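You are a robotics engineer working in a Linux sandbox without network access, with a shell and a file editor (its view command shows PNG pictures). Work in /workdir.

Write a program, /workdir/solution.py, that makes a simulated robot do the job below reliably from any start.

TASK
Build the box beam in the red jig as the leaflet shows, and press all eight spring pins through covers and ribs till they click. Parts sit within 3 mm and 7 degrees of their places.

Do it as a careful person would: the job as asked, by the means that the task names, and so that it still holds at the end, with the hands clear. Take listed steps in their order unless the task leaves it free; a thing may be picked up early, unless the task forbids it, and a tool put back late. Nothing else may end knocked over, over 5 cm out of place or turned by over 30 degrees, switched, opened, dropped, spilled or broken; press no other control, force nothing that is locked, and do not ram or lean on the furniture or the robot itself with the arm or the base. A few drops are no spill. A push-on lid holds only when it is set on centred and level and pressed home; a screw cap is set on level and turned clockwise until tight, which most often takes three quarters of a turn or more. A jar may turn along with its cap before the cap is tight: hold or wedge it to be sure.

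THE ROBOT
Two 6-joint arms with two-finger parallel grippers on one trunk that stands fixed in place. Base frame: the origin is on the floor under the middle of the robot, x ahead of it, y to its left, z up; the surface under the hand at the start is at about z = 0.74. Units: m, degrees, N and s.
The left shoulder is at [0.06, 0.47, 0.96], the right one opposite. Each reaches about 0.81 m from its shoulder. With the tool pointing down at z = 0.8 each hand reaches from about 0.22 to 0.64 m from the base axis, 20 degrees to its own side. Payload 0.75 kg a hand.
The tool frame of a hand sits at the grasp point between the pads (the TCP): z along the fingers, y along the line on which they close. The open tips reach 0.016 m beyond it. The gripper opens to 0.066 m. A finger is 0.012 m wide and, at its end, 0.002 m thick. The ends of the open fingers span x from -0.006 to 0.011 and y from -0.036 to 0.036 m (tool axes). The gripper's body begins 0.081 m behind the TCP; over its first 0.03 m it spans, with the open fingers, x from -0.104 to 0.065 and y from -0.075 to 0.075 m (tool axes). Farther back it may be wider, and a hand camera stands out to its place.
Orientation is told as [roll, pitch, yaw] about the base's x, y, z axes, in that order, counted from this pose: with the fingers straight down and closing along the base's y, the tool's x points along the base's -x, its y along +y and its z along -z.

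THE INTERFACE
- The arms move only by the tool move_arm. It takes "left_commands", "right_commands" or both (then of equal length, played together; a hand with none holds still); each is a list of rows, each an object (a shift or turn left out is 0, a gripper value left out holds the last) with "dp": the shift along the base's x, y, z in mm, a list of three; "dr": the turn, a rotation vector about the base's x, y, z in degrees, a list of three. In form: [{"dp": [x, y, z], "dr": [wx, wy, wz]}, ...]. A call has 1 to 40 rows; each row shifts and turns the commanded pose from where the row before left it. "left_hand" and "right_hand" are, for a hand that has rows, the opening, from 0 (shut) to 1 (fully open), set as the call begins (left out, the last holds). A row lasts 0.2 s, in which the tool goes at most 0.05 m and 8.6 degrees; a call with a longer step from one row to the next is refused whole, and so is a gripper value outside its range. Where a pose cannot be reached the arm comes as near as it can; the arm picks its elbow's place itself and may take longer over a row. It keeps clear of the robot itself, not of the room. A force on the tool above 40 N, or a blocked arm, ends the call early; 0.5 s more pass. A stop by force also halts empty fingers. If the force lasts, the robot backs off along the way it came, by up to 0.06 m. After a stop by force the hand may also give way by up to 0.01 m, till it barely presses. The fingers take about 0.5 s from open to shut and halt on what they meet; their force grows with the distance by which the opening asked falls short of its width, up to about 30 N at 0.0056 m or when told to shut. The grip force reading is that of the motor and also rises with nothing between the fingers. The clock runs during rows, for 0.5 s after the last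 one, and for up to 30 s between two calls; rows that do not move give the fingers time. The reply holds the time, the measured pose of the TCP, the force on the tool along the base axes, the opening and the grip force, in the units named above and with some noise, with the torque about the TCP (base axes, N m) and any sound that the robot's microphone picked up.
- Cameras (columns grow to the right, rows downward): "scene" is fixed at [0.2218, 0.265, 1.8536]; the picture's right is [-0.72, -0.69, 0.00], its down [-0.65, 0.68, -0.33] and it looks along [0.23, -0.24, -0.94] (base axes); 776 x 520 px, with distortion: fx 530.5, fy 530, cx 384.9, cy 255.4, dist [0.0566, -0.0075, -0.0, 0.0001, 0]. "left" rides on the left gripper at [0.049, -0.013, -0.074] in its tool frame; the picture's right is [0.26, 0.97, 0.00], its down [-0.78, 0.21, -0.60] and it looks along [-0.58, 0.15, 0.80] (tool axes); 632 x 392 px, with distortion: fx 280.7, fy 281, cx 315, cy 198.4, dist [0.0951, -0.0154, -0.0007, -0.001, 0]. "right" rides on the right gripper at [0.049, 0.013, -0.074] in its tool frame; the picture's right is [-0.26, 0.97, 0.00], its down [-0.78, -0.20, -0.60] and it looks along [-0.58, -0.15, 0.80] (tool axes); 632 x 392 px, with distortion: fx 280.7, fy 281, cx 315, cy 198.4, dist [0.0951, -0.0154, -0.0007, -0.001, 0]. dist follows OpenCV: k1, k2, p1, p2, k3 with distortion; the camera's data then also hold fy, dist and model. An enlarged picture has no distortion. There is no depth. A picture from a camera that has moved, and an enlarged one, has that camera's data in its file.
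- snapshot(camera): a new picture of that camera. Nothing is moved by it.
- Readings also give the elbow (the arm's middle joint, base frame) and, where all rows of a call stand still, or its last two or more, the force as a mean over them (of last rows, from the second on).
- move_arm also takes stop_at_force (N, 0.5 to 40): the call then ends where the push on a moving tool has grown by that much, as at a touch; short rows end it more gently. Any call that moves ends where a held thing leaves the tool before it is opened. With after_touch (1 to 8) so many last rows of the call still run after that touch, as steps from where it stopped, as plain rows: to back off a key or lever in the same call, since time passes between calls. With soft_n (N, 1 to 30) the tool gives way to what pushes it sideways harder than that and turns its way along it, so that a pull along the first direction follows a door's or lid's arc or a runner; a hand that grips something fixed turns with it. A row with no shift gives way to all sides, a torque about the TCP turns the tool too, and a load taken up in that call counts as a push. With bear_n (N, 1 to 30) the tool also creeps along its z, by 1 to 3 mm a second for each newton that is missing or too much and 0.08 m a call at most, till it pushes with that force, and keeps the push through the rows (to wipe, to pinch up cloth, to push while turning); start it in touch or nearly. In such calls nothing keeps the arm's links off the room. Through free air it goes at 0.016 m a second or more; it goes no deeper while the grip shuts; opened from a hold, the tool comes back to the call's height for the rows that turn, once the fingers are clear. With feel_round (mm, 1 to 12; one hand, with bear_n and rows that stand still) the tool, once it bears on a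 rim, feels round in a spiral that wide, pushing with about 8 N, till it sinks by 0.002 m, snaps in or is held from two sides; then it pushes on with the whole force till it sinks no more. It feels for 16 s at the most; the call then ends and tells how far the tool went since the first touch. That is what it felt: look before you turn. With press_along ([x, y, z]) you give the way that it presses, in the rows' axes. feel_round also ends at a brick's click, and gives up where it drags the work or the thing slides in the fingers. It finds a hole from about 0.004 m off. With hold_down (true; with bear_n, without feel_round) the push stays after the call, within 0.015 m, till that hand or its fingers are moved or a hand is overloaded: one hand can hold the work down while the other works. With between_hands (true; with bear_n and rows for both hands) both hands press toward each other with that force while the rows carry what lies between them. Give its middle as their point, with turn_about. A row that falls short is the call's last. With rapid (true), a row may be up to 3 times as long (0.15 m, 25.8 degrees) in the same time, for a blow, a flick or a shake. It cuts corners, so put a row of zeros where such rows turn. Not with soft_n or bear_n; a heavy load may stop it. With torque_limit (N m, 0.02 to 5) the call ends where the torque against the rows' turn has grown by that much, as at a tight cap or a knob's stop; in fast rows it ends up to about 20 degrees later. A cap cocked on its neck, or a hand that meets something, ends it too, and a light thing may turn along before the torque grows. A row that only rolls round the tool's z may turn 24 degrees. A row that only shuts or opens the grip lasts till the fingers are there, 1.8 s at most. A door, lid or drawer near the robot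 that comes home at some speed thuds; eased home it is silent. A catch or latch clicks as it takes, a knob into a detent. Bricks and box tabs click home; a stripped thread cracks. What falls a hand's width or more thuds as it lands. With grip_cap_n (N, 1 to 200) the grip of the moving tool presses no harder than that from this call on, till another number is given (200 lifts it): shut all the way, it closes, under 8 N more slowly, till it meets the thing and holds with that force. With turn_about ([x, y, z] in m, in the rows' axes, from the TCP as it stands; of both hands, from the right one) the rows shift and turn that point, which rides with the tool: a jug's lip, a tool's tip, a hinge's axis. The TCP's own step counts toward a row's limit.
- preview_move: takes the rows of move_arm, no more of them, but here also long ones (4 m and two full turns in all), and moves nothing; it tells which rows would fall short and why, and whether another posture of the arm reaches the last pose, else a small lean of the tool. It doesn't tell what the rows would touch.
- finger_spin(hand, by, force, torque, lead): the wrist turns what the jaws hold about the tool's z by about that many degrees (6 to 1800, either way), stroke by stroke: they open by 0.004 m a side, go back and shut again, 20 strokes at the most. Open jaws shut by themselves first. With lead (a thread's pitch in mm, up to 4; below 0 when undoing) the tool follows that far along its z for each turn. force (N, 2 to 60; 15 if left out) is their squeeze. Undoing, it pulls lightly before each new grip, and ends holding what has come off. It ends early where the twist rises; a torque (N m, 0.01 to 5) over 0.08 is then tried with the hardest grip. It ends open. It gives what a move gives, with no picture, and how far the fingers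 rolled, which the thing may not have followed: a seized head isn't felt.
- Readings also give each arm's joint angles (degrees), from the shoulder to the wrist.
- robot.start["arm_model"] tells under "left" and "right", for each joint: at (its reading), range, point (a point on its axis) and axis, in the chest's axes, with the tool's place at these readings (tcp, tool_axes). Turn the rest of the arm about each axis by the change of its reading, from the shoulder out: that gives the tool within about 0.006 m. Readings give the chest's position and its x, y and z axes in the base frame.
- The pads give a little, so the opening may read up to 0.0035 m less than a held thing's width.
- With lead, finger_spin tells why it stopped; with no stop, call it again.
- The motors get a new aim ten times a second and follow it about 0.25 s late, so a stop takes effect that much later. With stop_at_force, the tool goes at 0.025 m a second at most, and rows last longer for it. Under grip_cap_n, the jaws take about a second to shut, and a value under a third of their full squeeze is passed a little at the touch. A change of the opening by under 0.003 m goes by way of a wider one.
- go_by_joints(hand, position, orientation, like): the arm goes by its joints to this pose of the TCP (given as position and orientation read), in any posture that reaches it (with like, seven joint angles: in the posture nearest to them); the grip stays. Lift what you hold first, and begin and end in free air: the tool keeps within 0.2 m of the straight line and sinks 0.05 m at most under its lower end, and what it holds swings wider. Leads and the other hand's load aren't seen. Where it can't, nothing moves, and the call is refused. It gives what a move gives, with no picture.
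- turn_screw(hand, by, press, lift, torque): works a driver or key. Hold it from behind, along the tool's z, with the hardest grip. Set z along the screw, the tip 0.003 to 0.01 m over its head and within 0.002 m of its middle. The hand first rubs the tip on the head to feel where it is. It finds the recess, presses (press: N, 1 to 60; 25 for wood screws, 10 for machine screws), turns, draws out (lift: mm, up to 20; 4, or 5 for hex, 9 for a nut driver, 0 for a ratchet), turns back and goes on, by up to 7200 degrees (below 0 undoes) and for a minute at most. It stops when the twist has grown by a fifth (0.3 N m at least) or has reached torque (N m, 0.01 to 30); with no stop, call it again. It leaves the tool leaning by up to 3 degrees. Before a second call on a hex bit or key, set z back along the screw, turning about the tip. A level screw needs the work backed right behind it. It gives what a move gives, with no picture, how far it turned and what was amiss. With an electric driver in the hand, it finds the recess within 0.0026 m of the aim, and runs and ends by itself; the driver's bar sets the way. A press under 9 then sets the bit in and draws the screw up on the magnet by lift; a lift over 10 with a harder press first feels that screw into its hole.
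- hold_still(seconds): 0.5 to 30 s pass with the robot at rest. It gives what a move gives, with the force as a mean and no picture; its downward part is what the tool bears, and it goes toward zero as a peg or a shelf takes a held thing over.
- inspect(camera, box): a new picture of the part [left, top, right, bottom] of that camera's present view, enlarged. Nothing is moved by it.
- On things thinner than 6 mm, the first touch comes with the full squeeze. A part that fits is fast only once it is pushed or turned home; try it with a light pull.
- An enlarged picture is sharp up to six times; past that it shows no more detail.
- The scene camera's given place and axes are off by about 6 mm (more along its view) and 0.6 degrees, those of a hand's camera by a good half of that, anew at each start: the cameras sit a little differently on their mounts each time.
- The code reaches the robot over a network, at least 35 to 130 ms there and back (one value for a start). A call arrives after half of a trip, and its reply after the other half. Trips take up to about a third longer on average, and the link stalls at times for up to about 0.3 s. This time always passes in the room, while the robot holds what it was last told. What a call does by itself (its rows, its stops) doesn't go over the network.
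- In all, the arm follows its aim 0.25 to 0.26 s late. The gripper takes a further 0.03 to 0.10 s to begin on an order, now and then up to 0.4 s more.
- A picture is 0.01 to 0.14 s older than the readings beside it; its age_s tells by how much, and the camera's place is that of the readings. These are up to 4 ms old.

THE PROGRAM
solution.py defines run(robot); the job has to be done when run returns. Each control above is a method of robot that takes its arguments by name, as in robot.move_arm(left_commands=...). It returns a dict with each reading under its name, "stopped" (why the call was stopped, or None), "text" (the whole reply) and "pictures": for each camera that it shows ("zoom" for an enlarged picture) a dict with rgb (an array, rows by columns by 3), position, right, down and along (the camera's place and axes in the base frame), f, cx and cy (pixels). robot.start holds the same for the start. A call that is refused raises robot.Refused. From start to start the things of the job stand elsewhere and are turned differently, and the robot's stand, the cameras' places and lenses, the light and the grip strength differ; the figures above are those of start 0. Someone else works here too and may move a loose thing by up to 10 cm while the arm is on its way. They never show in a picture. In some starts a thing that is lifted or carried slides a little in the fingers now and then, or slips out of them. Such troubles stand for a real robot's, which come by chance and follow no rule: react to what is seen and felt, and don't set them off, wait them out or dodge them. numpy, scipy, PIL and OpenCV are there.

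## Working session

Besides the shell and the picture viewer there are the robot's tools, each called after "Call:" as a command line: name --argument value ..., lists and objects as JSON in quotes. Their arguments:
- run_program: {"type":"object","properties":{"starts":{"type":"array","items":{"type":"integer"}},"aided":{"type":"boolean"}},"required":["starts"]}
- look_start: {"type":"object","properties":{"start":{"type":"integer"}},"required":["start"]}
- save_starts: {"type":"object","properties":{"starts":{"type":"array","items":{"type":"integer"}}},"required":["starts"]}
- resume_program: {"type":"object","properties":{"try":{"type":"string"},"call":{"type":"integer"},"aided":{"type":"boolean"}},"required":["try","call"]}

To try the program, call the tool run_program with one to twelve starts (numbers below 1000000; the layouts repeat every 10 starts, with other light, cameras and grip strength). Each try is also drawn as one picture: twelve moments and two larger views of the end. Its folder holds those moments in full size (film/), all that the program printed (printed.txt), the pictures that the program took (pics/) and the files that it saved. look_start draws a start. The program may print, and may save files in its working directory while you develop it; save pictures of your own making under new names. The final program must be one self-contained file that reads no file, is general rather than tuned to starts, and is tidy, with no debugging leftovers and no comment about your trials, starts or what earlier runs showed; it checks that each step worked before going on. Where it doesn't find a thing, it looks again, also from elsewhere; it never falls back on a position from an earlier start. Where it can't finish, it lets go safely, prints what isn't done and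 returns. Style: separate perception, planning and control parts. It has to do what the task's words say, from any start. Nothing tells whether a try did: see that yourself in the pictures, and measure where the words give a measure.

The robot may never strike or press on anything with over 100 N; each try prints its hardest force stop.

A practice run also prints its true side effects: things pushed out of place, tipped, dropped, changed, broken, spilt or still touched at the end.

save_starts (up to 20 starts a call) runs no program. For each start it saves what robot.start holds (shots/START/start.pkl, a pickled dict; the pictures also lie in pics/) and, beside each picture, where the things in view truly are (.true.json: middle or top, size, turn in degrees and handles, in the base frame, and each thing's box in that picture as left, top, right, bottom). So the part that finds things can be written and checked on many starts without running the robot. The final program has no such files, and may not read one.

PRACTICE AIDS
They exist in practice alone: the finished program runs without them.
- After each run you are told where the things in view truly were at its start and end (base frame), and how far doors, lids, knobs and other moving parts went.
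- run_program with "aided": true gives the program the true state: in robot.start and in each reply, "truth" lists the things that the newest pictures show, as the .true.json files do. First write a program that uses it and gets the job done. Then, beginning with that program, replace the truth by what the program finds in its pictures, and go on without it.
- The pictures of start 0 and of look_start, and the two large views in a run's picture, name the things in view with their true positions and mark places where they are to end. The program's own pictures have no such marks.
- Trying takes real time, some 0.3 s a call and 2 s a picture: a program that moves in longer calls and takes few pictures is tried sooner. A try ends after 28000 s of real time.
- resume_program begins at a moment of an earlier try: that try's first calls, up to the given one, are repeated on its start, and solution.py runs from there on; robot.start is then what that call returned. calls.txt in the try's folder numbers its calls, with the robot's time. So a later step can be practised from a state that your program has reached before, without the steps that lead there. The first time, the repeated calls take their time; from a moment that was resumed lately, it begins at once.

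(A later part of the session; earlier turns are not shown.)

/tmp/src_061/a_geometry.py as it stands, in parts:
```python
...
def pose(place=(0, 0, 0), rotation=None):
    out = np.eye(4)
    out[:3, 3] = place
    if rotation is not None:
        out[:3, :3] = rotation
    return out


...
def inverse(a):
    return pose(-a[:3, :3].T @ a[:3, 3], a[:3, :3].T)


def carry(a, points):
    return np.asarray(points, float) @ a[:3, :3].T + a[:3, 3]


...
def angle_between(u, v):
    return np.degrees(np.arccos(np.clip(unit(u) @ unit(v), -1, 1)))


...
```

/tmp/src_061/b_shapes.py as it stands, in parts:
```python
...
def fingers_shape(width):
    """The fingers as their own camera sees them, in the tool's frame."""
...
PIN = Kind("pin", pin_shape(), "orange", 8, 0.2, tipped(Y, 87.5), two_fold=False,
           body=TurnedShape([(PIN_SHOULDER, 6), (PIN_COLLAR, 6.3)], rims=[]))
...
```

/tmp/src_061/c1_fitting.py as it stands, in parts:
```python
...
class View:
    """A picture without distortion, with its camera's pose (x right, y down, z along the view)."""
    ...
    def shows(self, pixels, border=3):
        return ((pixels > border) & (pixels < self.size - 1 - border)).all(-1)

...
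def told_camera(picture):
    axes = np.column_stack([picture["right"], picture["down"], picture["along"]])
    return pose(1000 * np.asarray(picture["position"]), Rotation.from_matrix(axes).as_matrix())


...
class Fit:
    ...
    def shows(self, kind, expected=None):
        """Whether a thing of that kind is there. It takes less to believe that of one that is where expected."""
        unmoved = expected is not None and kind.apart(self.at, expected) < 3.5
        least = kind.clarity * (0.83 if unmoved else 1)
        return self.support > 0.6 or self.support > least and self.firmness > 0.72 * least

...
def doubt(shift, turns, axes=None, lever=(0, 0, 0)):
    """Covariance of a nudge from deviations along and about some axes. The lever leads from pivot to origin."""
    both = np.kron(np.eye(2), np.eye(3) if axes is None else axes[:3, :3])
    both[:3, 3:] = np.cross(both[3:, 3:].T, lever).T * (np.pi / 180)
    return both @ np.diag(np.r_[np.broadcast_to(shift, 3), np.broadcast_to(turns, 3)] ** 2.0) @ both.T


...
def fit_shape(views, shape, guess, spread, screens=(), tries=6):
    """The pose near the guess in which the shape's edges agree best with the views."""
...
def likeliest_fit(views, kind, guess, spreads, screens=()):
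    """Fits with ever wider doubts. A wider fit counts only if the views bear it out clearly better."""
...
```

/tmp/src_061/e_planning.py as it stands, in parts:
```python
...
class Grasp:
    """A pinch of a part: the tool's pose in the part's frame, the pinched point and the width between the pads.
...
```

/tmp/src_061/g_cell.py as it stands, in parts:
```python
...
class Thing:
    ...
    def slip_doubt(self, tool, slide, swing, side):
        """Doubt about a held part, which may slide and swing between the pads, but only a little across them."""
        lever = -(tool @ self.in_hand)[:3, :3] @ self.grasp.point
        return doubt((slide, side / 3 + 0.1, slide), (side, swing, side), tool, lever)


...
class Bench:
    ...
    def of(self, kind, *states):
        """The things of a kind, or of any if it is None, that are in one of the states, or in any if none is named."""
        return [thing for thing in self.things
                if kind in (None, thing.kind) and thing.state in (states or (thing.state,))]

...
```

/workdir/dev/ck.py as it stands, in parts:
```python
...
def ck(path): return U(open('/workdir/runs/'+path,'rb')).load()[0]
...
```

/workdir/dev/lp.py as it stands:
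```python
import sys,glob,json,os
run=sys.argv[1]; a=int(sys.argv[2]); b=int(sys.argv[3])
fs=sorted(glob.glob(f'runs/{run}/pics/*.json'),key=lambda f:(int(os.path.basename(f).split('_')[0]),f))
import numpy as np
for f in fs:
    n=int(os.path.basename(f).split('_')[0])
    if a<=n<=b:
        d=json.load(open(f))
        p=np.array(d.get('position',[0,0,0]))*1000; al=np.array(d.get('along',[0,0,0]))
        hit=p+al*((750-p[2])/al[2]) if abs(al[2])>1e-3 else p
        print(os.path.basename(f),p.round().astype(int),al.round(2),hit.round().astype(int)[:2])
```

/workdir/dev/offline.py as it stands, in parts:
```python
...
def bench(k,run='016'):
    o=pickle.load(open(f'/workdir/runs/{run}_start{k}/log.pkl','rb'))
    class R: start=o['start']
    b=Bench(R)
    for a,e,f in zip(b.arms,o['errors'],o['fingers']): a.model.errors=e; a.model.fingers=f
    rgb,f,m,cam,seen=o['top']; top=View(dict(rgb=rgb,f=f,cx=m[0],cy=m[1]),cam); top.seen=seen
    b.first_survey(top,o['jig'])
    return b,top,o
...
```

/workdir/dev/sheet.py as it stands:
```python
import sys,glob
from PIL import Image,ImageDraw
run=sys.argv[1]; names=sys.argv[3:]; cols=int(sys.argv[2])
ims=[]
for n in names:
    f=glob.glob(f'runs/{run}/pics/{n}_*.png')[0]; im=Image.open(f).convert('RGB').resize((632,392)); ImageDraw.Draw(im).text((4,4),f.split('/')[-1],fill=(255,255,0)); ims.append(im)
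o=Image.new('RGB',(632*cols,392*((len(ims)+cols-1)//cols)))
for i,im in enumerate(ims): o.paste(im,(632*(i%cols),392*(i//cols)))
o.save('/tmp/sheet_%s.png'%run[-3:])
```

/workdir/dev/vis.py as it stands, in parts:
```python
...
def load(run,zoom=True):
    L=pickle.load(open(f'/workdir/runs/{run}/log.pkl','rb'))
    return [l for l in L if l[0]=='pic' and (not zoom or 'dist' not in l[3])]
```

View /tmp/sheet_183.png

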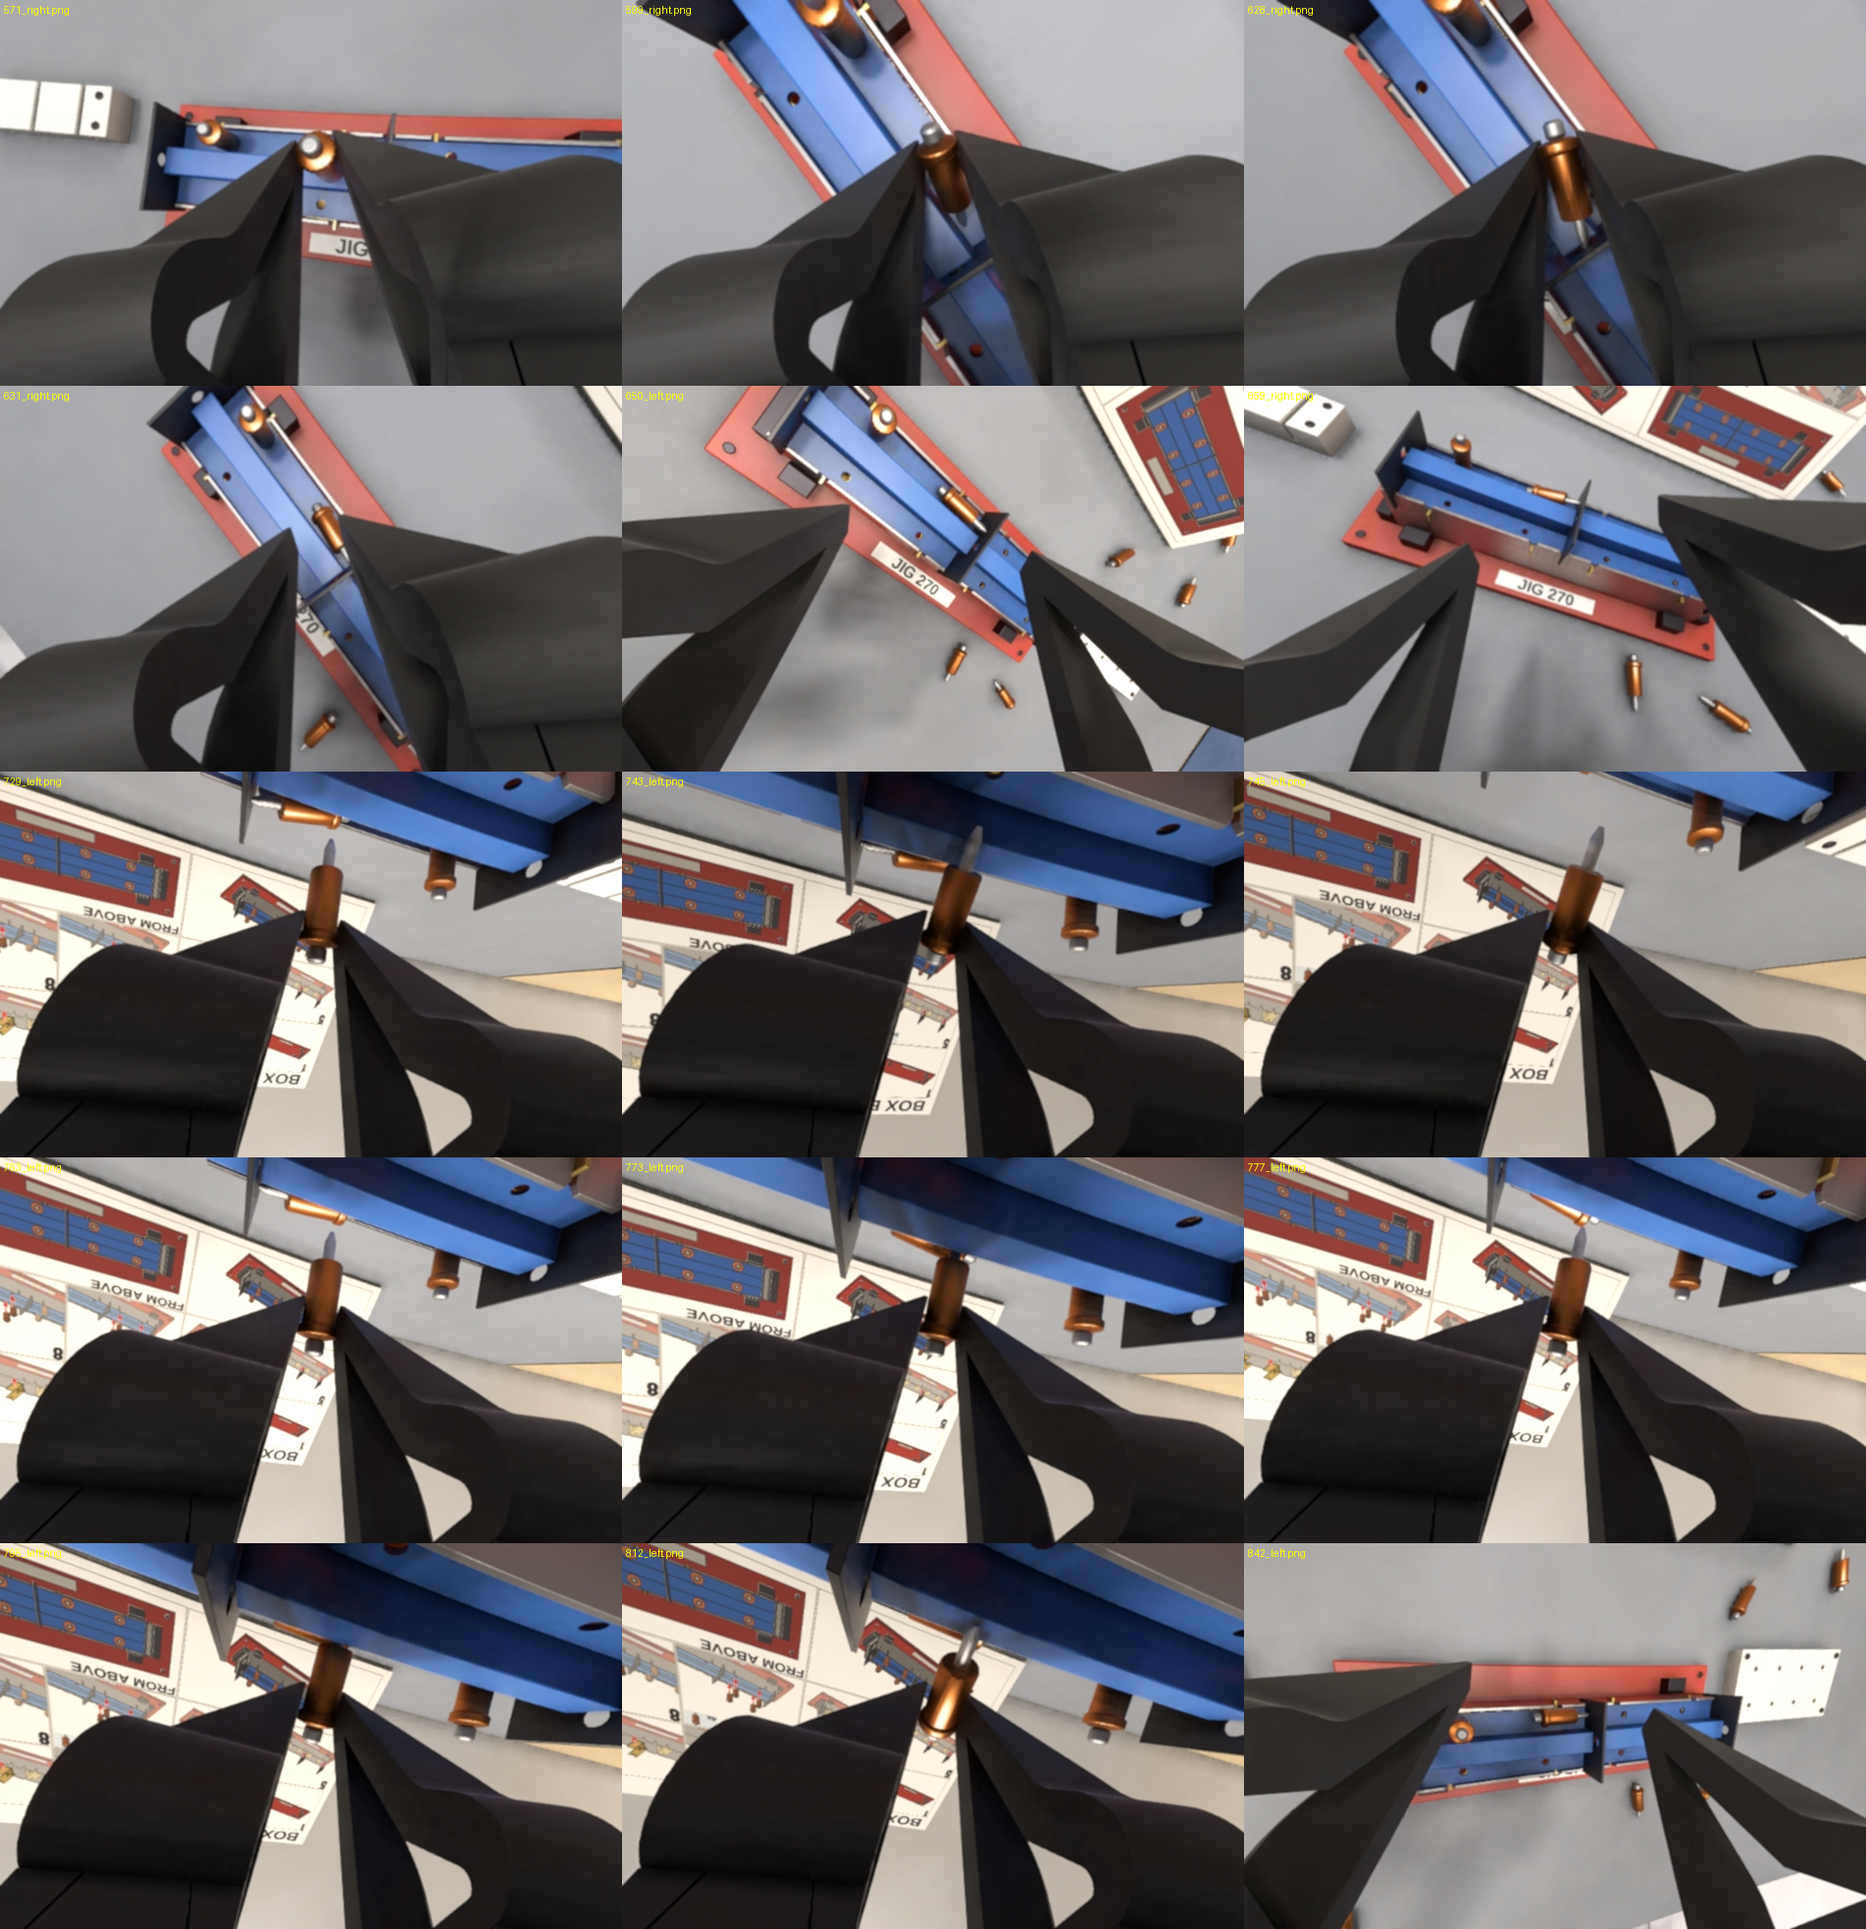

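```bash
cd /workdir; python3 dev/lp.py 061_start188 60 330 | grep -v zoom | cut -c1-70 | head -90; cat src/f_arm.py | sed -n 1,260p
```

```text
064_right.json [ 595 -107  879] [ 0.    0.43 -0.9 ] [595 -45]
072_right.json [623 -98 870] [ 0.02  0.44 -0.9 ] [625 -38]
076_right.json [346 134 884] [-0.2   0.13 -0.97] [318 152]
086_right.json [ 572 -192  844] [ 0.79  0.52 -0.32] [802 -40]
094_right.json [ 592 -179  829] [ 0.79  0.52 -0.32] [790 -49]
096_right.json [317   3 831] [ 0.2   0.93 -0.29] [373 262]
109_left.json [419  42 914] [-0.16  0.02 -0.99] [392  45]
115_left.json [412  21 899] [-0.17  0.   -0.99] [386  21]
118_left.json [571  54 922] [-0.16 -0.06 -0.99] [542  44]
122_left.json [573  38 890] [-0.18 -0.05 -0.98] [547  30]
128_left.json [571  52 934] [-0.18 -0.06 -0.98] [538  41]
131_left.json [432  49 899] [ 0.88 -0.2  -0.42] [742 -22]
134_left.json [392 353 850] [ 0.38 -0.9  -0.19] [ 587 -112]
141_left.json [399 327 843] [ 0.38 -0.9  -0.19] [ 581 -107]
145_left.json [458  35 897] [ 0.96  0.16 -0.24] [1031  130]
152_left.json [475  36 864] [ 0.96  0.15 -0.24] [935 106]
162_left.json [460  36 874] [ 0.96  0.16 -0.23] [969 119]
164_left.json [480 150 899] [ 0.58 -0.71 -0.4 ] [ 695 -115]
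166_left.json [554 349 882] [ 0.32  0.8  -0.51] [637 556]
173_left.json [567 363 865] [ 0.3   0.81 -0.51] [635 547]
175_left.json [469  93 924] [ 0.84  0.17 -0.52] [750 150]
179_left.json [480  93 890] [ 0.84  0.18 -0.51] [711 142]
189_left.json [469  94 906] [ 0.84  0.17 -0.52] [724 144]
191_left.json [510 228 899] [ 0.37 -0.84 -0.39] [651 -95]
194_left.json [424 305 920] [ 0.36  0.08 -0.93] [490 320]
200_left.json [416 307 902] [ 0.34  0.1  -0.94] [471 323]
202_left.json [420  16 899] [-0.36 -0.16 -0.92] [363 -10]
214_right.json [295  10 848] [ 0.94 -0.22 -0.27] [639 -69]
220_right.json [323   7 839] [ 0.94 -0.21 -0.26] [646 -66]
222_right.json [460 -15 893] [ 0.94 -0.2  -0.27] [ 969 -120]
230_right.json [479 -17 861] [ 0.95 -0.19 -0.25] [ 895 -102]
239_right.json [464 -16 873] [ 0.95 -0.19 -0.25] [ 921 -109]
241_right.json [ 482 -136  902] [ 0.58  0.71 -0.4 ] [706 136]
247_left.json [535 160 843] [ 0.9   0.42 -0.13] [1170  455]
253_left.json [563 171 831] [ 0.9   0.41 -0.13] [1141  436]
257_left.json [398  79 836] [-0.14 -0.99 -0.09] [ 266 -879]
268_right.json [287  17 869] [ 0.77 -0.47 -0.43] [ 500 -112]
274_right.json [310   9 853] [ 0.77 -0.47 -0.43] [ 497 -106]
276_right.json [463 -74 910] [ 0.89 -0.21 -0.42] [ 804 -154]
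283_right.json [476 -77 874] [ 0.89 -0.2  -0.41] [ 745 -139]
311_right.json [464 -79 895] [ 0.83 -0.17 -0.53] [ 690 -124]
324_right.json [ 509 -136  939] [ 0.03  0.45 -0.89] [515 -40]
327_right.json [426 -68 900] [ 0.86 -0.22 -0.46] [ 711 -141]
329_right.json [352 -77 935] [ 0.29  0.52 -0.8 ] [418  43]

# ======================================================================================
# CONTROL: the arms
# ======================================================================================

FULL_SQUEEZE = 200


class Slack:
    """How far each joint trails its aim: a sag by gravity, and a play by friction. Learnt on the way."""

    def __init__(self):
        sag_per_load = [0, -0.217, -0.25, -0.4, -0.45, 0]
        play = [0.16, 0.35, 0.25, 0.12, 0.22, 0.12]
        play_per_load = [0, 0.095, 0.06, 0, 0, 0]
        self.terms = np.column_stack([sag_per_load, play, play_per_load, np.zeros(6), np.zeros(6)])
        self.doubts = np.array([np.diag([b, 0.15, d, 0.2, 0.05]) ** 2
                                for b, d in zip([0, .04, .08, .3, .3, 0], [0, .03, .05, .1, .1, 0])])

    @staticmethod
    def _features(load, sense):
        return np.column_stack([load, sense, sense * np.abs(load), np.ones(6), sense])

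    def lag(self, load, sense):
        return (self.terms * self._features(load, sense)).sum(1)

    def forget(self, distance):
        """Far from where they were learnt, the local terms count for less."""
        self.doubts[:, 3, 3] += min(distance / 200, 1) * 0.15 ** 2 + 0.01 ** 2
        self.doubts[:, 4, 4] += min(distance / 200, 1) * 0.05 ** 2 + 0.01 ** 2

    def learn(self, load, sense, lag, slid, noise):
        """A joint that slid shows its lag; one that stuck shows only that the lag is no smaller."""
        features = self._features(load, sense)
        surprise = lag - self.lag(load, sense)
        for joint in np.flatnonzero(slid | (surprise * sense > 0)):
            lever = self.doubts[joint] @ features[joint]
            gain = lever / (lever @ features[joint] + noise ** 2)
            self.terms[joint] += gain * surprise[joint]
            self.doubts[joint] -= np.outer(gain, lever)


class Setback(Exception):
    """A step did not work out; the message says what was seen or felt."""


class Impasse(Setback):
    """No step could even be tried."""


class Arm:
    """Moves one arm to true poses, making up for its errors, its sag and its play."""

    def __init__(self, robot, side):
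        self.robot, self.side = robot, side
        self.model, self.slack = ArmModel(robot.start, side), Slack()
        self.linkage = self.model.linkage
        self.take(robot.start)
        self.command, self.aim, self.astray = self.read, self.q, True
        self.opening, self.load, self.parked, self.sounds = FULL_OPENING, None, False, []

    @property
    def tool(self):
        return self.model.tool(self.q)

    @property
    def width(self):
        return 1000 * float(self.reading("grip_width"))

    def holds_something(self):
        return self.width > EMPTY_WIDTH

    def reading(self, name):
        return np.array(self.reply[f"{self.side}_{name}"], float)

    @property
    def payload(self):
        return self.load.kind.weight if self.load else 0.0

    def loads(self, q):
        return self.linkage.loads(q, self.payload)

    def call(self, control, **arguments):
        """Calls one of the robot's controls, and notes what was heard."""
        try:
            reply = getattr(self.robot, control)(**arguments)
        except self.robot.Refused as refusal:
            self.command, self.aim, self.astray = self.read, self.q, True
            raise Setback(f"{control} was refused: {refusal}") from refusal
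        self.sounds += re.findall(r"\w+", " ".join(re.findall(r"heard:(.*)", reply["text"])))
        return reply

    def take(self, reply):
        self.reply, self.read = reply, read_pose(reply, self.side)
        self.q = self.linkage.blend(self.reading("joint angles")[USED_JOINTS], self.read)

    def look(self, box=None):
        """A picture of the hand's camera, placed by the arm's model, in which the fingers count as a screen."""
        if box is None:
            picture = self.call("snapshot", camera=self.side)["pictures"][self.side]
        else:
            picture = self.call("inspect", camera=self.side, box=box)["pictures"]["zoom"]
        self.read = told_camera(picture) @ self.model.told_fingers
        self.q = self.linkage.blend(self.q, self.read)
        view = View(picture, self.model.camera(self.q))
        view.screens = [(fingers_shape(self.width), self.tool)]
        return view

    def anchor(self):
        """Gives the robot an absolute command near the present pose, so that the commanded pose is known."""
        wanted = self.linkage.tool(self.q + self.slack.lag(self.loads(self.q), np.zeros(6)))
        place = wanted[:3, 3].round()
        angles = Rotation.from_matrix(wanted[:3, :3] @ POINTING_DOWN).as_euler("xyz", degrees=True).round()
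        self.take(self.call("go_by_joints", hand=self.side, position=(place / 1000).tolist(),
                            orientation=angles.tolist(), like=np.insert(self.q, 2, 0).round(1).tolist()))
        self.command = pose(place, Rotation.from_euler("xyz", angles, degrees=True).as_matrix() @ POINTING_DOWN)
        self.aim, self.astray = self.linkage.solve(self.command), False

    def send(self, commands, opening=None, **options):
        """Sends the commanded pose through these poses. The robot rounds each row's shift to tenths."""
        rows = []
        for command in commands:
            whole = gap(self.command, command)
            parts = int(max(np.linalg.norm(whole[:3]) / 48, np.linalg.norm(whole[3:]) / 8.3)) + 1
            for _ in range(parts):
                rows.append(np.r_[(whole[:3] / parts).round(1), (whole[3:] / parts).round(2)])
                self.command = nudged(self.command, rows[-1])
        if opening is not None and opening != self.opening:
            self.opening, options[f"{self.side}_hand"] = opening, min(opening / FULL_OPENING, 1.0)
        self.aim, self.parked, before = self.linkage.solve(self.command), False, self.read
        for first in range(0, len(rows), 40):
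            listed = [{"dp": row[:3].tolist(), "dr": row[3:].tolist()} for row in rows[first:first + 40]]
            self.take(self.call("move_arm", **{f"{self.side}_commands": listed}, **options))
            trouble = self.reply["stopped"] or ("out of reach" if "out of reach" in self.reply["text"] else None)
            if trouble:
                self.command, self.aim, self.astray = self.read, self.q, True
                raise Setback(f"the {self.side} arm's move ended early: {trouble}")
        self.slack.forget(np.linalg.norm(gap(before, self.read) * [1, 1, 1, 3, 3, 3]))

    def grip(self, opening, force=FULL_SQUEEZE):
        self.send([self.command], opening, grip_cap_n=force)

    def hold(self, thing, in_hand, grasp):
        self.load, thing.state, thing.in_hand, thing.grasp, thing.sighted = thing, "held", in_hand, grasp, False

    def carried(self, opening=None):
        """The hand and its load, each a (shape, pose in the tool's frame)."""
        hand = [(hand_shape(max(self.width, opening or 0) // 4 * 4 + 4, self.side), np.eye(4))]
        return hand + [(self.load.kind.shape, self.load.in_hand)] if self.load else hand

    def travel(self, goal, room, opening=None):
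        """Goes over the things to a tool pose."""
        if self.astray:
            self.anchor()
        self.sweep(plan_path(self.model, self.q, goal, self.carried(opening), room), opening=opening)

    def glide(self, *tools, **options):
        """Goes through tool poses along straight lines."""
        if np.linalg.norm(gap(tools[-1], self.model.tool(self.model.joints(tools[-1])))) > 3:
            raise Setback(f"the {self.side} arm doesn't reach there")
        legs = zip((self.tool,) + tools, tools)
        self.sweep([q for start, end in legs for q in straight(self.model, start, end, self.q)], **options)

    def miss(self, goal, point):
        """The way from a point of the tool to where it would be in the goal pose."""
        return carry(goal, point) - carry(self.tool, point)

    def height(self, goal, point):
        return -self.miss(goal, point)[2]

    def step_to(self, goal, point, height, free=True):
        """A fine step down, which takes a point of the tool to a height over its place in the goal pose.

        It draws the tool in only so far that the shoulder, whose play is wide, needn't turn back.
        """
        shift = self.miss(goal, point) + height * Z
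        shift[:2] *= 0.8 * (np.linalg.norm(shift[:2]) > 0.3)
        turn_per_shift = np.linalg.inv(self.linkage.jacobian(self.q))[1, :3]
        outward = unit(turn_per_shift * [1, 1, 0])
        forgone = np.clip(-(turn_per_shift @ shift) / (turn_per_shift @ outward), 0, max(-shift @ outward, 0))
        self.nudge(shift + forgone * outward, free)

    def lower(self, goal, point, heights, leeway, complaint):
        """Goes down by way of some heights over the goal pose, and complains if the tool stays behind twice."""
        for height in heights:
            for _ in range(2):
                self.step_to(goal, point, height, free=False)
                if self.height(goal, point) < height + leeway:
                    break
            else:
                raise Setback(f"{complaint}, {self.height(goal, point):.0f} mm short")

    def line_up(self, goal, point, height, within):
        """Comes down till a point of the tool is at a height over its place in the goal pose, and in line with it."""
        for _ in range(4):
            self.glide(shifted(goal, (height + 18) * Z), shifted(goal, (height + 9) * Z))
            self.step_to(goal, point, height + 4)
            self.step_to(goal, point, height)
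            if np.linalg.norm(self.miss(goal, point)[:2]) < within:
                break

    def press(self, force):
        """Pushes down with about this force (N), by aims that give each joint its share of it."""
        sinking = np.linalg.solve(self.linkage.jacobian(self.q), np.r_[-Z, 0, 0, 0])
        sense = np.clip(sinking / 0.04, -1, 1) * (force > 0)
        lag = self.slack.lag(self.linkage.loads(self.q, self.payload - force), sense)
        aim = np.clip(self.q + lag, *self.linkage.limits.T)
        self.send([self.linkage.tool(step) for step in np.linspace(self.aim, aim, 4)[1:]])

    def park(self, room):
        """Swings the arm out to its side, clear of the work and of the scene camera's view."""
        if not self.parked:
            outward = 1 if self.side == "left" else -1
            place = self.linkage.shoulder + (70, 250 * outward, 60)
            self.travel(pose(place, about_z(75 * outward) @ POINTING_DOWN), room)
            self.parked = True

    def sweep(self, path, free=True, **options):
        """Takes the joints through the path's angles, to within a millimetre or two at the tool."""
        begin = passed = self.q
        aims, sense = [self.aim], np.zeros(6)
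        for q in self.model.spare_shoulder(self.q, path, self.payload):
            moving = np.abs(q - passed) > 0.03
            turned = moving & (np.sign(q - passed) != sense)
            sense, begin = np.where(turned, np.sign(q - passed), sense), np.where(turned, passed, begin)
            if turned.any():
                aims.append(np.where(moving, passed + self.slack.lag(self.loads(passed), sense), aims[-1]))
            aims.append(np.where(moving, q + self.slack.lag(self.loads(q), sense), aims[-1]))
            passed = np.where(moving, q, passed)
        self.send([self.linkage.tool(aim) for aim in paced(np.clip(aims, *self.linkage.limits.T))], **options)
        if free:
            self.slack.learn(self.loads(self.q), sense, self.aim - self.q, (self.q - begin) * sense > 0.2, 0.2)

    def nudge(self, shift, free=True, **options):
        """Shifts the tool finely. The command isn't turned, since small turns make the wrist jitter."""
        begin, start = self.q, self.linkage.tool(self.q)[:3, 3]
        shift = self.linkage.tool(self.model.joints(shifted(self.tool, shift)))[:3, 3] - start
        length = np.linalg.norm(shift)
        parts = [1 - rest / length for rest in (22, 12, 6, 2.2) if rest < length - 1.5] + [1]
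        q, aim, command, commands, sense = self.q, self.aim, self.command, [], np.zeros(6)
        for part in parts:
            load = self.loads(q)
            upper = np.maximum(self.slack.lag(load, np.ones(6)), aim - q)
            lower = np.minimum(self.slack.lag(load, -np.ones(6)), aim - q)
            moves, steers = self.linkage.jacobian(q)[:3], np.linalg.inv(self.linkage.jacobian(aim))[:, :3]
            wanted = start + part * shift - self.linkage.tool(q)[:3, 3]
            step = wanted.copy()
            for _ in range(40):
                lag = aim + steers @ step - q
                step += 0.6 * (wanted - moves @ (lag - np.clip(lag, lower, upper)))
                step = wanted + np.clip(step - wanted, [-5, -5, -22], [5, 5, 22])
            if part == 1 and np.linalg.norm(step) < 2:
                commands.append(shifted(command, step + 2.2 * Z))
            command = shifted(command, step)
            commands.append(command)
            aim = self.linkage.solve(command)
            slid = aim - q - np.clip(aim - q, lower, upper)
            turned = (np.abs(slid) > 0.01) & (np.sign(slid) != sense)
            sense, begin = np.where(turned, np.sign(slid), sense), np.where(turned, q, begin)
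            q = q + slid
```

```bash
cd /workdir; grep -n "def likeliest_fit" -A22 src/c1_fitting.py; grep -n "def shows" -A14 src/c1_fitting.py; grep -n "def fit_shape" -A6 src/c1_fitting.py; grep -n "def seen_place" -A25 src/g_cell.py; grep -n "def true_up" -A22 src/g_cell.py; grep -n "def shapes" -A6 src/g_cell.py
```

```text
290:def likeliest_fit(views, kind, guess, spreads, screens=()):
291-    """Fits with ever wider doubts. A wider fit counts only if the views bear it out clearly better."""
292-    fits = []
293-    for spread in spreads:
294-        fits.append(fit_shape(views, kind.shape, guess, spread, screens))
295-        top = max(fits, key=lambda fit: fit.merit)
296-        if len(fits) > 1 and top.merit > 0.5:
297-            break
298-    return next(fit for fit in fits
299-                if fit.merit > top.merit - (0.09 if fit.shows(kind) and not fit.differs_from(top) else 0.04))
54:    def shows(self, pixels, border=3):
55-        return ((pixels > border) & (pixels < self.size - 1 - border)).all(-1)
56-
57-    def on_level(self, pixels, height):
58-        """Where the rays of these pixels meet a level plane."""
59-        flat = (np.asarray(pixels, float) - self.middle) / self.f
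60-        rays = np.concatenate([flat, np.ones_like(flat[..., :1])], -1) @ self.camera[:3, :3].T
61-        return self.camera[:3, 3] + rays * (height - self.camera[2, 3]) / np.minimum(rays[..., 2:], -1e-3)
62-
63-    def hidden(self, points, screens, margin):
64-        """Which points lie behind one of the screens, each a (shape, pose)."""
65-        out = np.zeros(len(points), bool)
66-        for shape, at in screens:
67-            back = inverse(at)
68-            rest = np.flatnonzero(~out)
--
176:    def shows(self, kind, expected=None):
177-        """Whether a thing of that kind is there. It takes less to believe that of one that is where expected."""
178-        unmoved = expected is not None and kind.apart(self.at, expected) < 3.5
179-        least = kind.clarity * (0.83 if unmoved else 1)
180-        return self.support > 0.6 or self.support > least and self.firmness > 0.72 * least
181-
182-    def differs_from(self, other):
183-        away = gap(other.at, self.at)
184-        return away @ np.linalg.solve(self.spread + other.spread, away) > 9
185-
186-
187-def doubt(shift, turns, axes=None, lever=(0, 0, 0)):
188-    """Covariance of a nudge from deviations along and about some axes. The lever leads from pivot to origin."""
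189-    both = np.kron(np.eye(2), np.eye(3) if axes is None else axes[:3, :3])
190-    both[:3, 3:] = np.cross(both[3:, 3:].T, lever).T * (np.pi / 180)
267:def fit_shape(views, shape, guess, spread, screens=(), tries=6):
268-    """The pose near the guess in which the shape's edges agree best with the views."""
269-
270-    def traces_at(at):
271-        return [t for t in (Trace(view, shape, at, screens) for view in views) if len(t.points) >= 12]
272-
273-    def merit(fit):
132:    def seen_place(self, view, place):
133-        """Where a pose in the beam lies for this picture's arm, going by the jig and by what is built."""
134-        marks = [thing for thing in self.of(JIG) + self.of(None, "set") if thing.kind is not PIN]
135-        screens = [(thing.kind.shape, thing.at)
136-                   for thing in self.of(None, "held", "loose", "perched") + self.of(PIN, "set")]
137-        beam = joined([(thing.kind.shape, inverse(place) @ thing.at) for thing in marks])
138-        fit = fit_shape([view], beam, place, doubt(1.5, 0.3), screens)
139-        return fit.at if fit.shows(JIG) else place
140-
141-    def true_up(self, view, place):
142-        """The view, with its camera moved so that the beam round that place is seen where it is."""
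143-        view.camera = place @ inverse(self.seen_place(view, place)) @ view.camera
144-        return view
145-
146-    def scene_views(self, low, high):
147-        """Enlarged pictures of the scene camera that cover a patch of the table."""
148-        grid = np.stack(np.meshgrid(*(np.arange(a, b, 20.0) for a, b in zip(low, high)), [TABLE]), -1).reshape(-1, 3)
149-        pixels = self.scene.project(grid)
150-        pixels = pixels[self.scene.shows(pixels)]
151-        distance = np.linalg.norm(np.median(grid, axis=0) - self.scene.camera[:3, 3])
152-        size = self.scene.size * min(0.8 * self.scene.f / distance, 1.0)
153-        views = []
154-        while len(pixels):
155-            corner = np.clip(pixels[pixels[:, 0].argmin()] - 20, 0, None)
156-            corner[1] = pixels[pixels[:, 0] < corner[0] + size[0] - 20, 1].min() - 20
157-            corner = np.clip(corner, 0, self.scene.size - size)
141:    def true_up(self, view, place):
142-        """The view, with its camera moved so that the beam round that place is seen where it is."""
143-        view.camera = place @ inverse(self.seen_place(view, place)) @ view.camera
144-        return view
145-
146-    def scene_views(self, low, high):
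147-        """Enlarged pictures of the scene camera that cover a patch of the table."""
148-        grid = np.stack(np.meshgrid(*(np.arange(a, b, 20.0) for a, b in zip(low, high)), [TABLE]), -1).reshape(-1, 3)
149-        pixels = self.scene.project(grid)
150-        pixels = pixels[self.scene.shows(pixels)]
151-        distance = np.linalg.norm(np.median(grid, axis=0) - self.scene.camera[:3, 3])
152-        size = self.scene.size * min(0.8 * self.scene.f / distance, 1.0)
153-        views = []
154-        while len(pixels):
155-            corner = np.clip(pixels[pixels[:, 0].argmin()] - 20, 0, None)
156-            corner[1] = pixels[pixels[:, 0] < corner[0] + size[0] - 20, 1].min() - 20
157-            corner = np.clip(corner, 0, self.scene.size - size)
158-            box = np.r_[corner, corner + size].astype(int).tolist()
159-            views.append(View(self.robot.inspect(camera="scene", box=box)["pictures"]["zoom"], self.scene.camera))
160-            first = np.where(corner > 0, corner + 8, -1)
161-            last = np.where(corner + size < self.scene.size - 1, corner + size - 8, 1e4)
162-            pixels = pixels[~((pixels > first) & (pixels < last)).all(1)]
163-        return views
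63:    def shapes(self, *left_out):
64-        return [(thing.kind.shape, thing.at) for thing in self.things if thing not in left_out and thing.lies()]
65-
66-    def obstacles(self, *left_out):
67-        return self.shapes(*left_out) + [(PLATFORM, np.eye(4))]
68-
69-    def room(self, *left_out):
```

```bash
cd /workdir; python3 dev/lp.py 061_start188 330 560 | grep -v zoom | cut -c1-70 | head -50; python3 dev/sheet.py 061_start188 3 274 276 283 311 324 327
```

```text
331_right.json [ 510 -135  943] [ 0.04  0.46 -0.89] [519 -36]
333_right.json [426 -69 898] [ 0.86 -0.23 -0.46] [ 705 -143]
336_right.json [ 587 -278  972] [-0.28  0.63 -0.73] [501 -87]
339_right.json [447 -73 888] [ 0.88 -0.31 -0.35] [ 796 -195]
345_right.json [481 -75 888] [ 0.82 -0.25 -0.52] [ 696 -140]
347_right.json [474 -71 924] [ 0.83 -0.21 -0.51] [ 758 -143]
351_right.json [484 -71 887] [ 0.83 -0.22 -0.51] [ 705 -129]
356_right.json [484 -73 866] [ 0.84 -0.22 -0.5 ] [ 679 -123]
358_right.json [484 -73 865] [ 0.84 -0.21 -0.5 ] [ 680 -123]
360_right.json [484 -73 865] [ 0.84 -0.22 -0.49] [ 681 -123]
363_right.json [486 -71 864] [ 0.84 -0.22 -0.49] [ 682 -121]
365_right.json [486 -71 864] [ 0.85 -0.21 -0.48] [ 685 -121]
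367_right.json [485 -71 863] [ 0.85 -0.21 -0.48] [ 685 -121]
369_right.json [485 -71 910] [ 0.85 -0.2  -0.48] [ 769 -139]
371_right.json [471 -74 921] [ 0.85 -0.19 -0.49] [ 770 -141]
375_left.json [513 187 985] [ 0.18 -0.97 -0.14] [  820 -1491]
385_right.json [484 -76 884] [ 0.86 -0.19 -0.48] [ 725 -129]
390_right.json [484 -78 863] [ 0.86 -0.19 -0.47] [ 693 -123]
392_right.json [484 -78 863] [ 0.86 -0.19 -0.47] [ 693 -123]
394_right.json [484 -78 862] [ 0.87 -0.19 -0.46] [ 693 -123]
396_right.json [484 -78 906] [ 0.86 -0.19 -0.47] [ 771 -140]
398_right.json [469 -74 918] [ 0.86 -0.19 -0.47] [ 774 -143]
412_right.json [482 -74 886] [ 0.85 -0.2  -0.48] [ 721 -129]
414_right.json [484 -74 934] [ 0.86 -0.19 -0.48] [ 816 -148]
416_right.json [337   8 831] [ 0.94 -0.22 -0.24] [651 -65]
423_right.json [324  12 872] [ 0.89 -0.2  -0.42] [583 -46]
429_right.json [347  14 859] [ 0.88 -0.21 -0.43] [571 -40]
431_right.json [464 -75 915] [ 0.88 -0.2  -0.43] [ 803 -153]
436_right.json [477 -75 881] [ 0.88 -0.21 -0.42] [ 749 -138]
441_right.json [477 -77 859] [ 0.88 -0.21 -0.42] [ 707 -131]
443_right.json [477 -77 858] [ 0.89 -0.21 -0.41] [ 710 -131]
445_right.json [477 -77 857] [ 0.89 -0.21 -0.41] [ 712 -131]
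447_right.json [476 -77 902] [ 0.89 -0.2  -0.4 ] [ 813 -151]
449_right.json [462 -76 911] [ 0.89 -0.2  -0.42] [ 805 -154]
452_left.json [512 185 983] [ 0.18 -0.98 -0.13] [  817 -1510]
459_right.json [477 -74 880] [ 0.89 -0.21 -0.41] [ 758 -139]
464_right.json [478 -78 857] [ 0.9 -0.2 -0.4] [ 718 -130]
466_right.json [478 -78 856] [ 0.9  -0.19 -0.4 ] [ 720 -130]
469_right.json [478 -78 856] [ 0.9  -0.19 -0.39] [ 722 -130]
471_right.json [478 -77 902] [ 0.9  -0.19 -0.39] [ 826 -150]
473_right.json [461 -76 910] [ 0.9  -0.2  -0.39] [ 827 -158]
486_right.json [477 -75 881] [ 0.9  -0.2  -0.39] [ 775 -141]
488_right.json [478 -75 925] [ 0.89 -0.2  -0.4 ] [ 864 -162]
490_right.json [334   8 830] [ 0.95 -0.22 -0.23] [663 -68]
497_right.json [324  12 872] [ 0.88 -0.2  -0.42] [579 -46]
504_right.json [345  12 858] [ 0.88 -0.21 -0.42] [568 -41]
506_right.json [464 -76 913] [ 0.88 -0.2  -0.42] [ 804 -151]
519_right.json [477 -74 882] [ 0.88 -0.2  -0.43] [ 744 -135]
524_right.json [478 -77 858] [ 0.89 -0.2  -0.42] [ 708 -128]
526_right.json [478 -77 858] [ 0.89 -0.2  -0.42] [ 709 -128]
```

View /tmp/sheet_188.png

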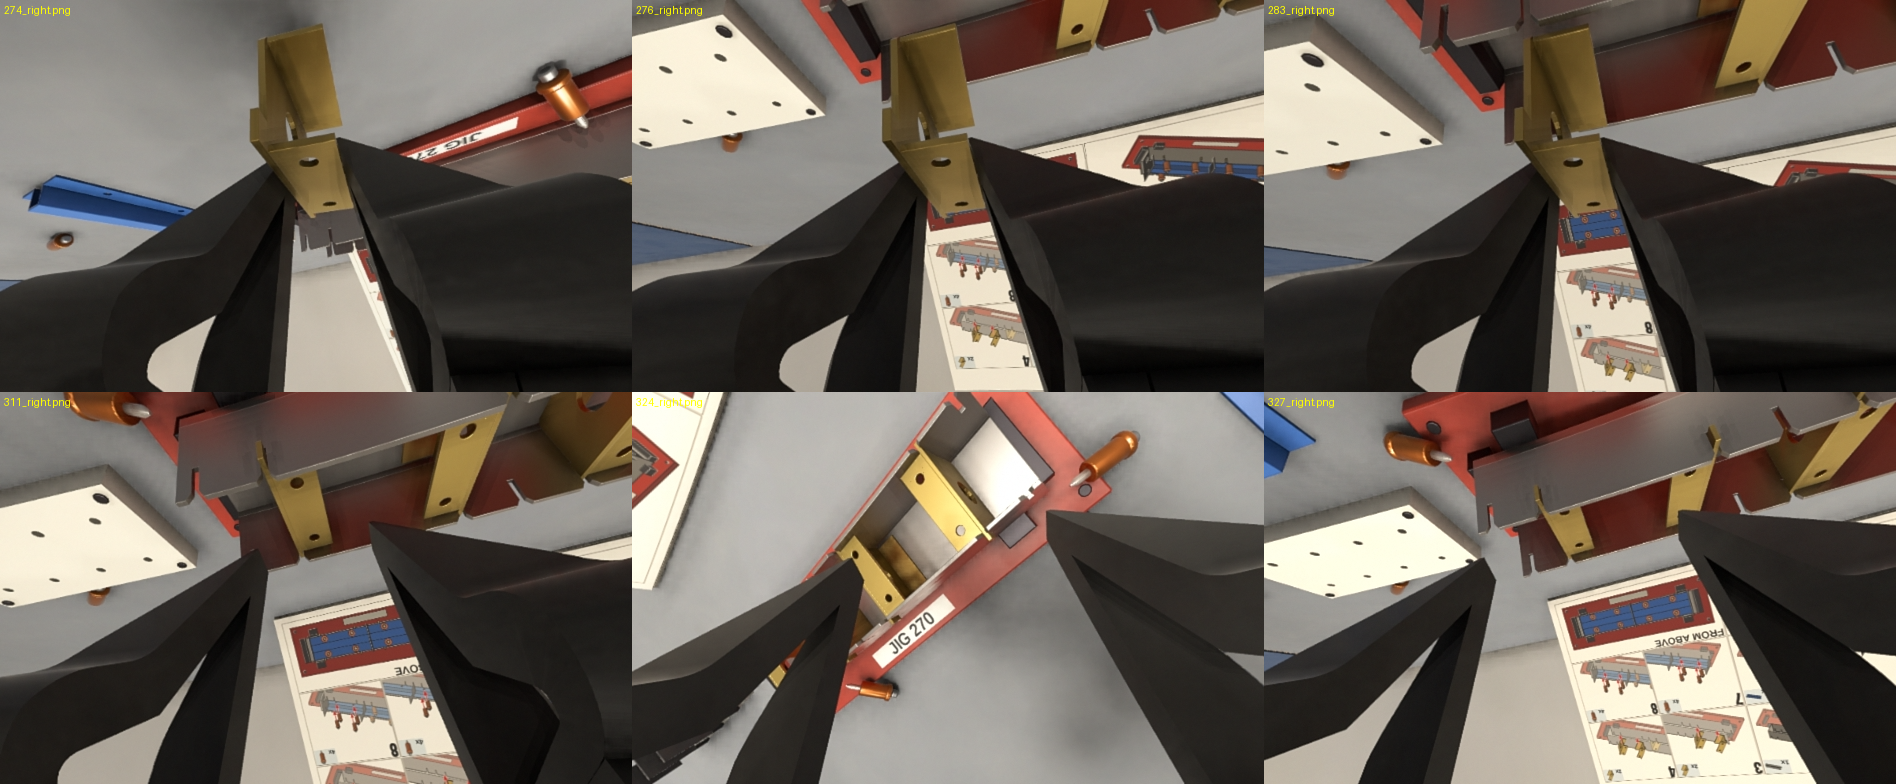

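```bash
cd /workdir; grep -n "def slip_doubt" -A14 src/*.py | cut -d- -f3- | head -30; grep -n "def held_grasp" -A8 src/*.py | cut -d- -f3-; grep -n "def told_camera" -A5 src/*.py| cut -d- -f3-; grep -n "class View" -A22 src/c1_fitting.py | head -40; cat > dev/t183.py <<'E'
from lean import *
import json, glob
from PIL import Image
job=ck('058_start162/ck_738.pkl')
arm=[a for a in job.bench.arms if a.side=='right'][0]
def view(n):
    f=glob.glob(f'/workdir/runs/061_start183/pics/{n}_*.json')[0]
    p=json.load(open(f)); p['rgb']=np.array(Image.open(f[:-4]+'png').convert('RGB'))
    cam=told_camera(p); v=View(p,cam); tool=cam@arm.model.fingers
    v.screens=[(fingers_shape(11),tool)]
    return v,tool
for a,b in((589,599),(619,628)):
    v,tool=view(a)
    guess=pose(carry(tool,(2.5,0,12))-29*Z)
    fit=likeliest_fit([v],PIN,guess,[doubt(1.5,3),doubt(4,8)])
    print(a,'support',round(fit.support,2),fit.at[:3,3].round(1),'tilt',round(angle_between(fit.at[:3,2],Z),1))
    th=job.bench.of(PIN)[0]; th.in_hand=inverse(tool)@fit.at; th.grasp=Grasp(inverse(th.in_hand),(0,0,29),12)
    v2,tool2=view(b); exp=tool2@th.in_hand
    spreads=[th.slip_doubt(tool2,*s) for s in ((0.6,0.8,0.6),(3,6,2),(8,25,4))]
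    f2=likeliest_fit([v2],PIN,exp,spreads)
    print(b,'exp',exp[:3,3].round(1),'shows',f2.shows(PIN,exp),round(f2.support,2),f2.at[:3,3].round(1),'tilt',round(angle_between(f2.at[:3,2],Z),1))
    place=pose(np.r_[fit.at[:2,3],780.3])
    f3=fit_shape([v2],PIN.shape,place,doubt(1.5,2))
    print('  at place',f3.shows(PIN),round(f3.support,2),f3.at[:3,3].round(1),round(angle_between(f3.at[:3,2],Z),1))
E
cd dev; timeout 100 python3 -u t183.py
```

```text
src/g_cell.py:34:    def slip_doubt(self, tool, slide, swing, side):
        """Doubt about a held part, which may slide and swing between the pads, but only a little across them."""
        lever = -(tool @ self.in_hand)[:3, :3] @ self.grasp.point
        return doubt((slide, side / 3 + 0.1, slide), (side, swing, side), tool, lever)


def covered(view, things):
    """The pixels that these things take up."""
    taken = np.zeros(view.seen.shape, bool)
    for thing in filter(Thing.lies, things):
        rim = 1 if thing.state == "loose" else 7
        taken |= cv2.dilate(silhouette(view, thing.kind.shape, thing.at), np.ones((rim, rim))) > 0
    return taken


src/g_cell.py:31:    def held_grasp(self):
        return Grasp(inverse(self.in_hand), self.grasp.point, self.grasp.width, 0, self.grasp.fine)

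    def slip_doubt(self, tool, slide, swing, side):
        """Doubt about a held part, which may slide and swing between the pads, but only a little across them."""
        lever = -(tool @ self.in_hand)[:3, :3] @ self.grasp.point
        return doubt((slide, side / 3 + 0.1, slide), (side, swing, side), tool, lever)


src/c1_fitting.py:98:def told_camera(picture):
    axes = np.column_stack([picture["right"], picture["down"], picture["along"]])
    return pose(1000 * np.asarray(picture["position"]), Rotation.from_matrix(axes).as_matrix())


class Trace:
7:class View:
8-    """A picture without distortion, with its camera's pose (x right, y down, z along the view)."""
9-
10-    DIRECTIONS = 8
11-
12-    def __init__(self, picture, camera=None):
13-        self.f, self.middle = picture["f"], np.array([picture["cx"], picture["cy"]])
14-        self.rgb = picture["rgb"]
15-        if "dist" in picture:
16-            lens = np.array([[self.f, 0, picture["cx"]], [0, picture["fy"], picture["cy"]], [0, 0, 1]])
17-            plain = np.array([[self.f, 0, picture["cx"]], [0, self.f, picture["cy"]], [0, 0, 1]])
18-            maps = cv2.initUndistortRectifyMap(lens, np.array(picture["dist"]), None, plain,
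19-                                               self.rgb.shape[1::-1], cv2.CV_32FC1)
20-            self.rgb = cv2.remap(self.rgb, *maps, cv2.INTER_LINEAR, borderMode=cv2.BORDER_REPLICATE)
21-        self.size = np.array(self.rgb.shape[1::-1])
22-        self.camera = told_camera(picture) if camera is None else camera
23-        self.screens, self.seen = [], np.ones(self.size[::-1], bool)
24-        self._slopes, self._maps = None, {}
25-
26-    def lens(self):
27-        return np.array([[self.f, 0, self.middle[0]], [0, self.f, self.middle[1]], [0, 0, 1]])
28-
29-    def warp_to(self, other):Traceback (most recent call last):
  File "/workdir/dev/t183.py", line 15, in <module>
    fit=likeliest_fit([v],PIN,guess,[doubt(1.5,3),doubt(4,8)])
  File "<string>", line 53, in likeliest_fit
AttributeError: 'object' object has no attribute 'n'
```

```bash
cd /workdir/dev; sed -i 's/^from lean import \*/from lean import *\ndef likeliest_fit(views, kind, guess, spreads, screens=()):\n    fits = []\n    for spread in spreads:\n        fits.append(fit_shape(views, kind.shape, guess, spread, screens))\n        top = max(fits, key=lambda fit: fit.merit)\n        if len(fits) > 1 and top.merit > 0.5:\n            break\n    return next(fit for fit in fits if fit.merit > top.merit - (0.09 if fit.shows(kind) and not fit.differs_from(top) else 0.04))/' t183.py; timeout 100 python3 -u t183.py
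```

```text
589 support 0.52 [521.6  45.5 794.2] tilt 3.6
599 exp [523.5  48.9 770. ] shows True 0.37 [517.2  32.  774.8] tilt 31.8
  at place False 0.25 [523.8  48.1 780.9] 4.2
619 support 0.35 [518.   42.7 798.1] tilt 5.8
628 exp [517.9  46.3 778. ] shows True 0.41 [517.2  40.6 768.5] tilt 16.3
  at place False 0.25 [521.2  44.6 780.8] 4.3
```

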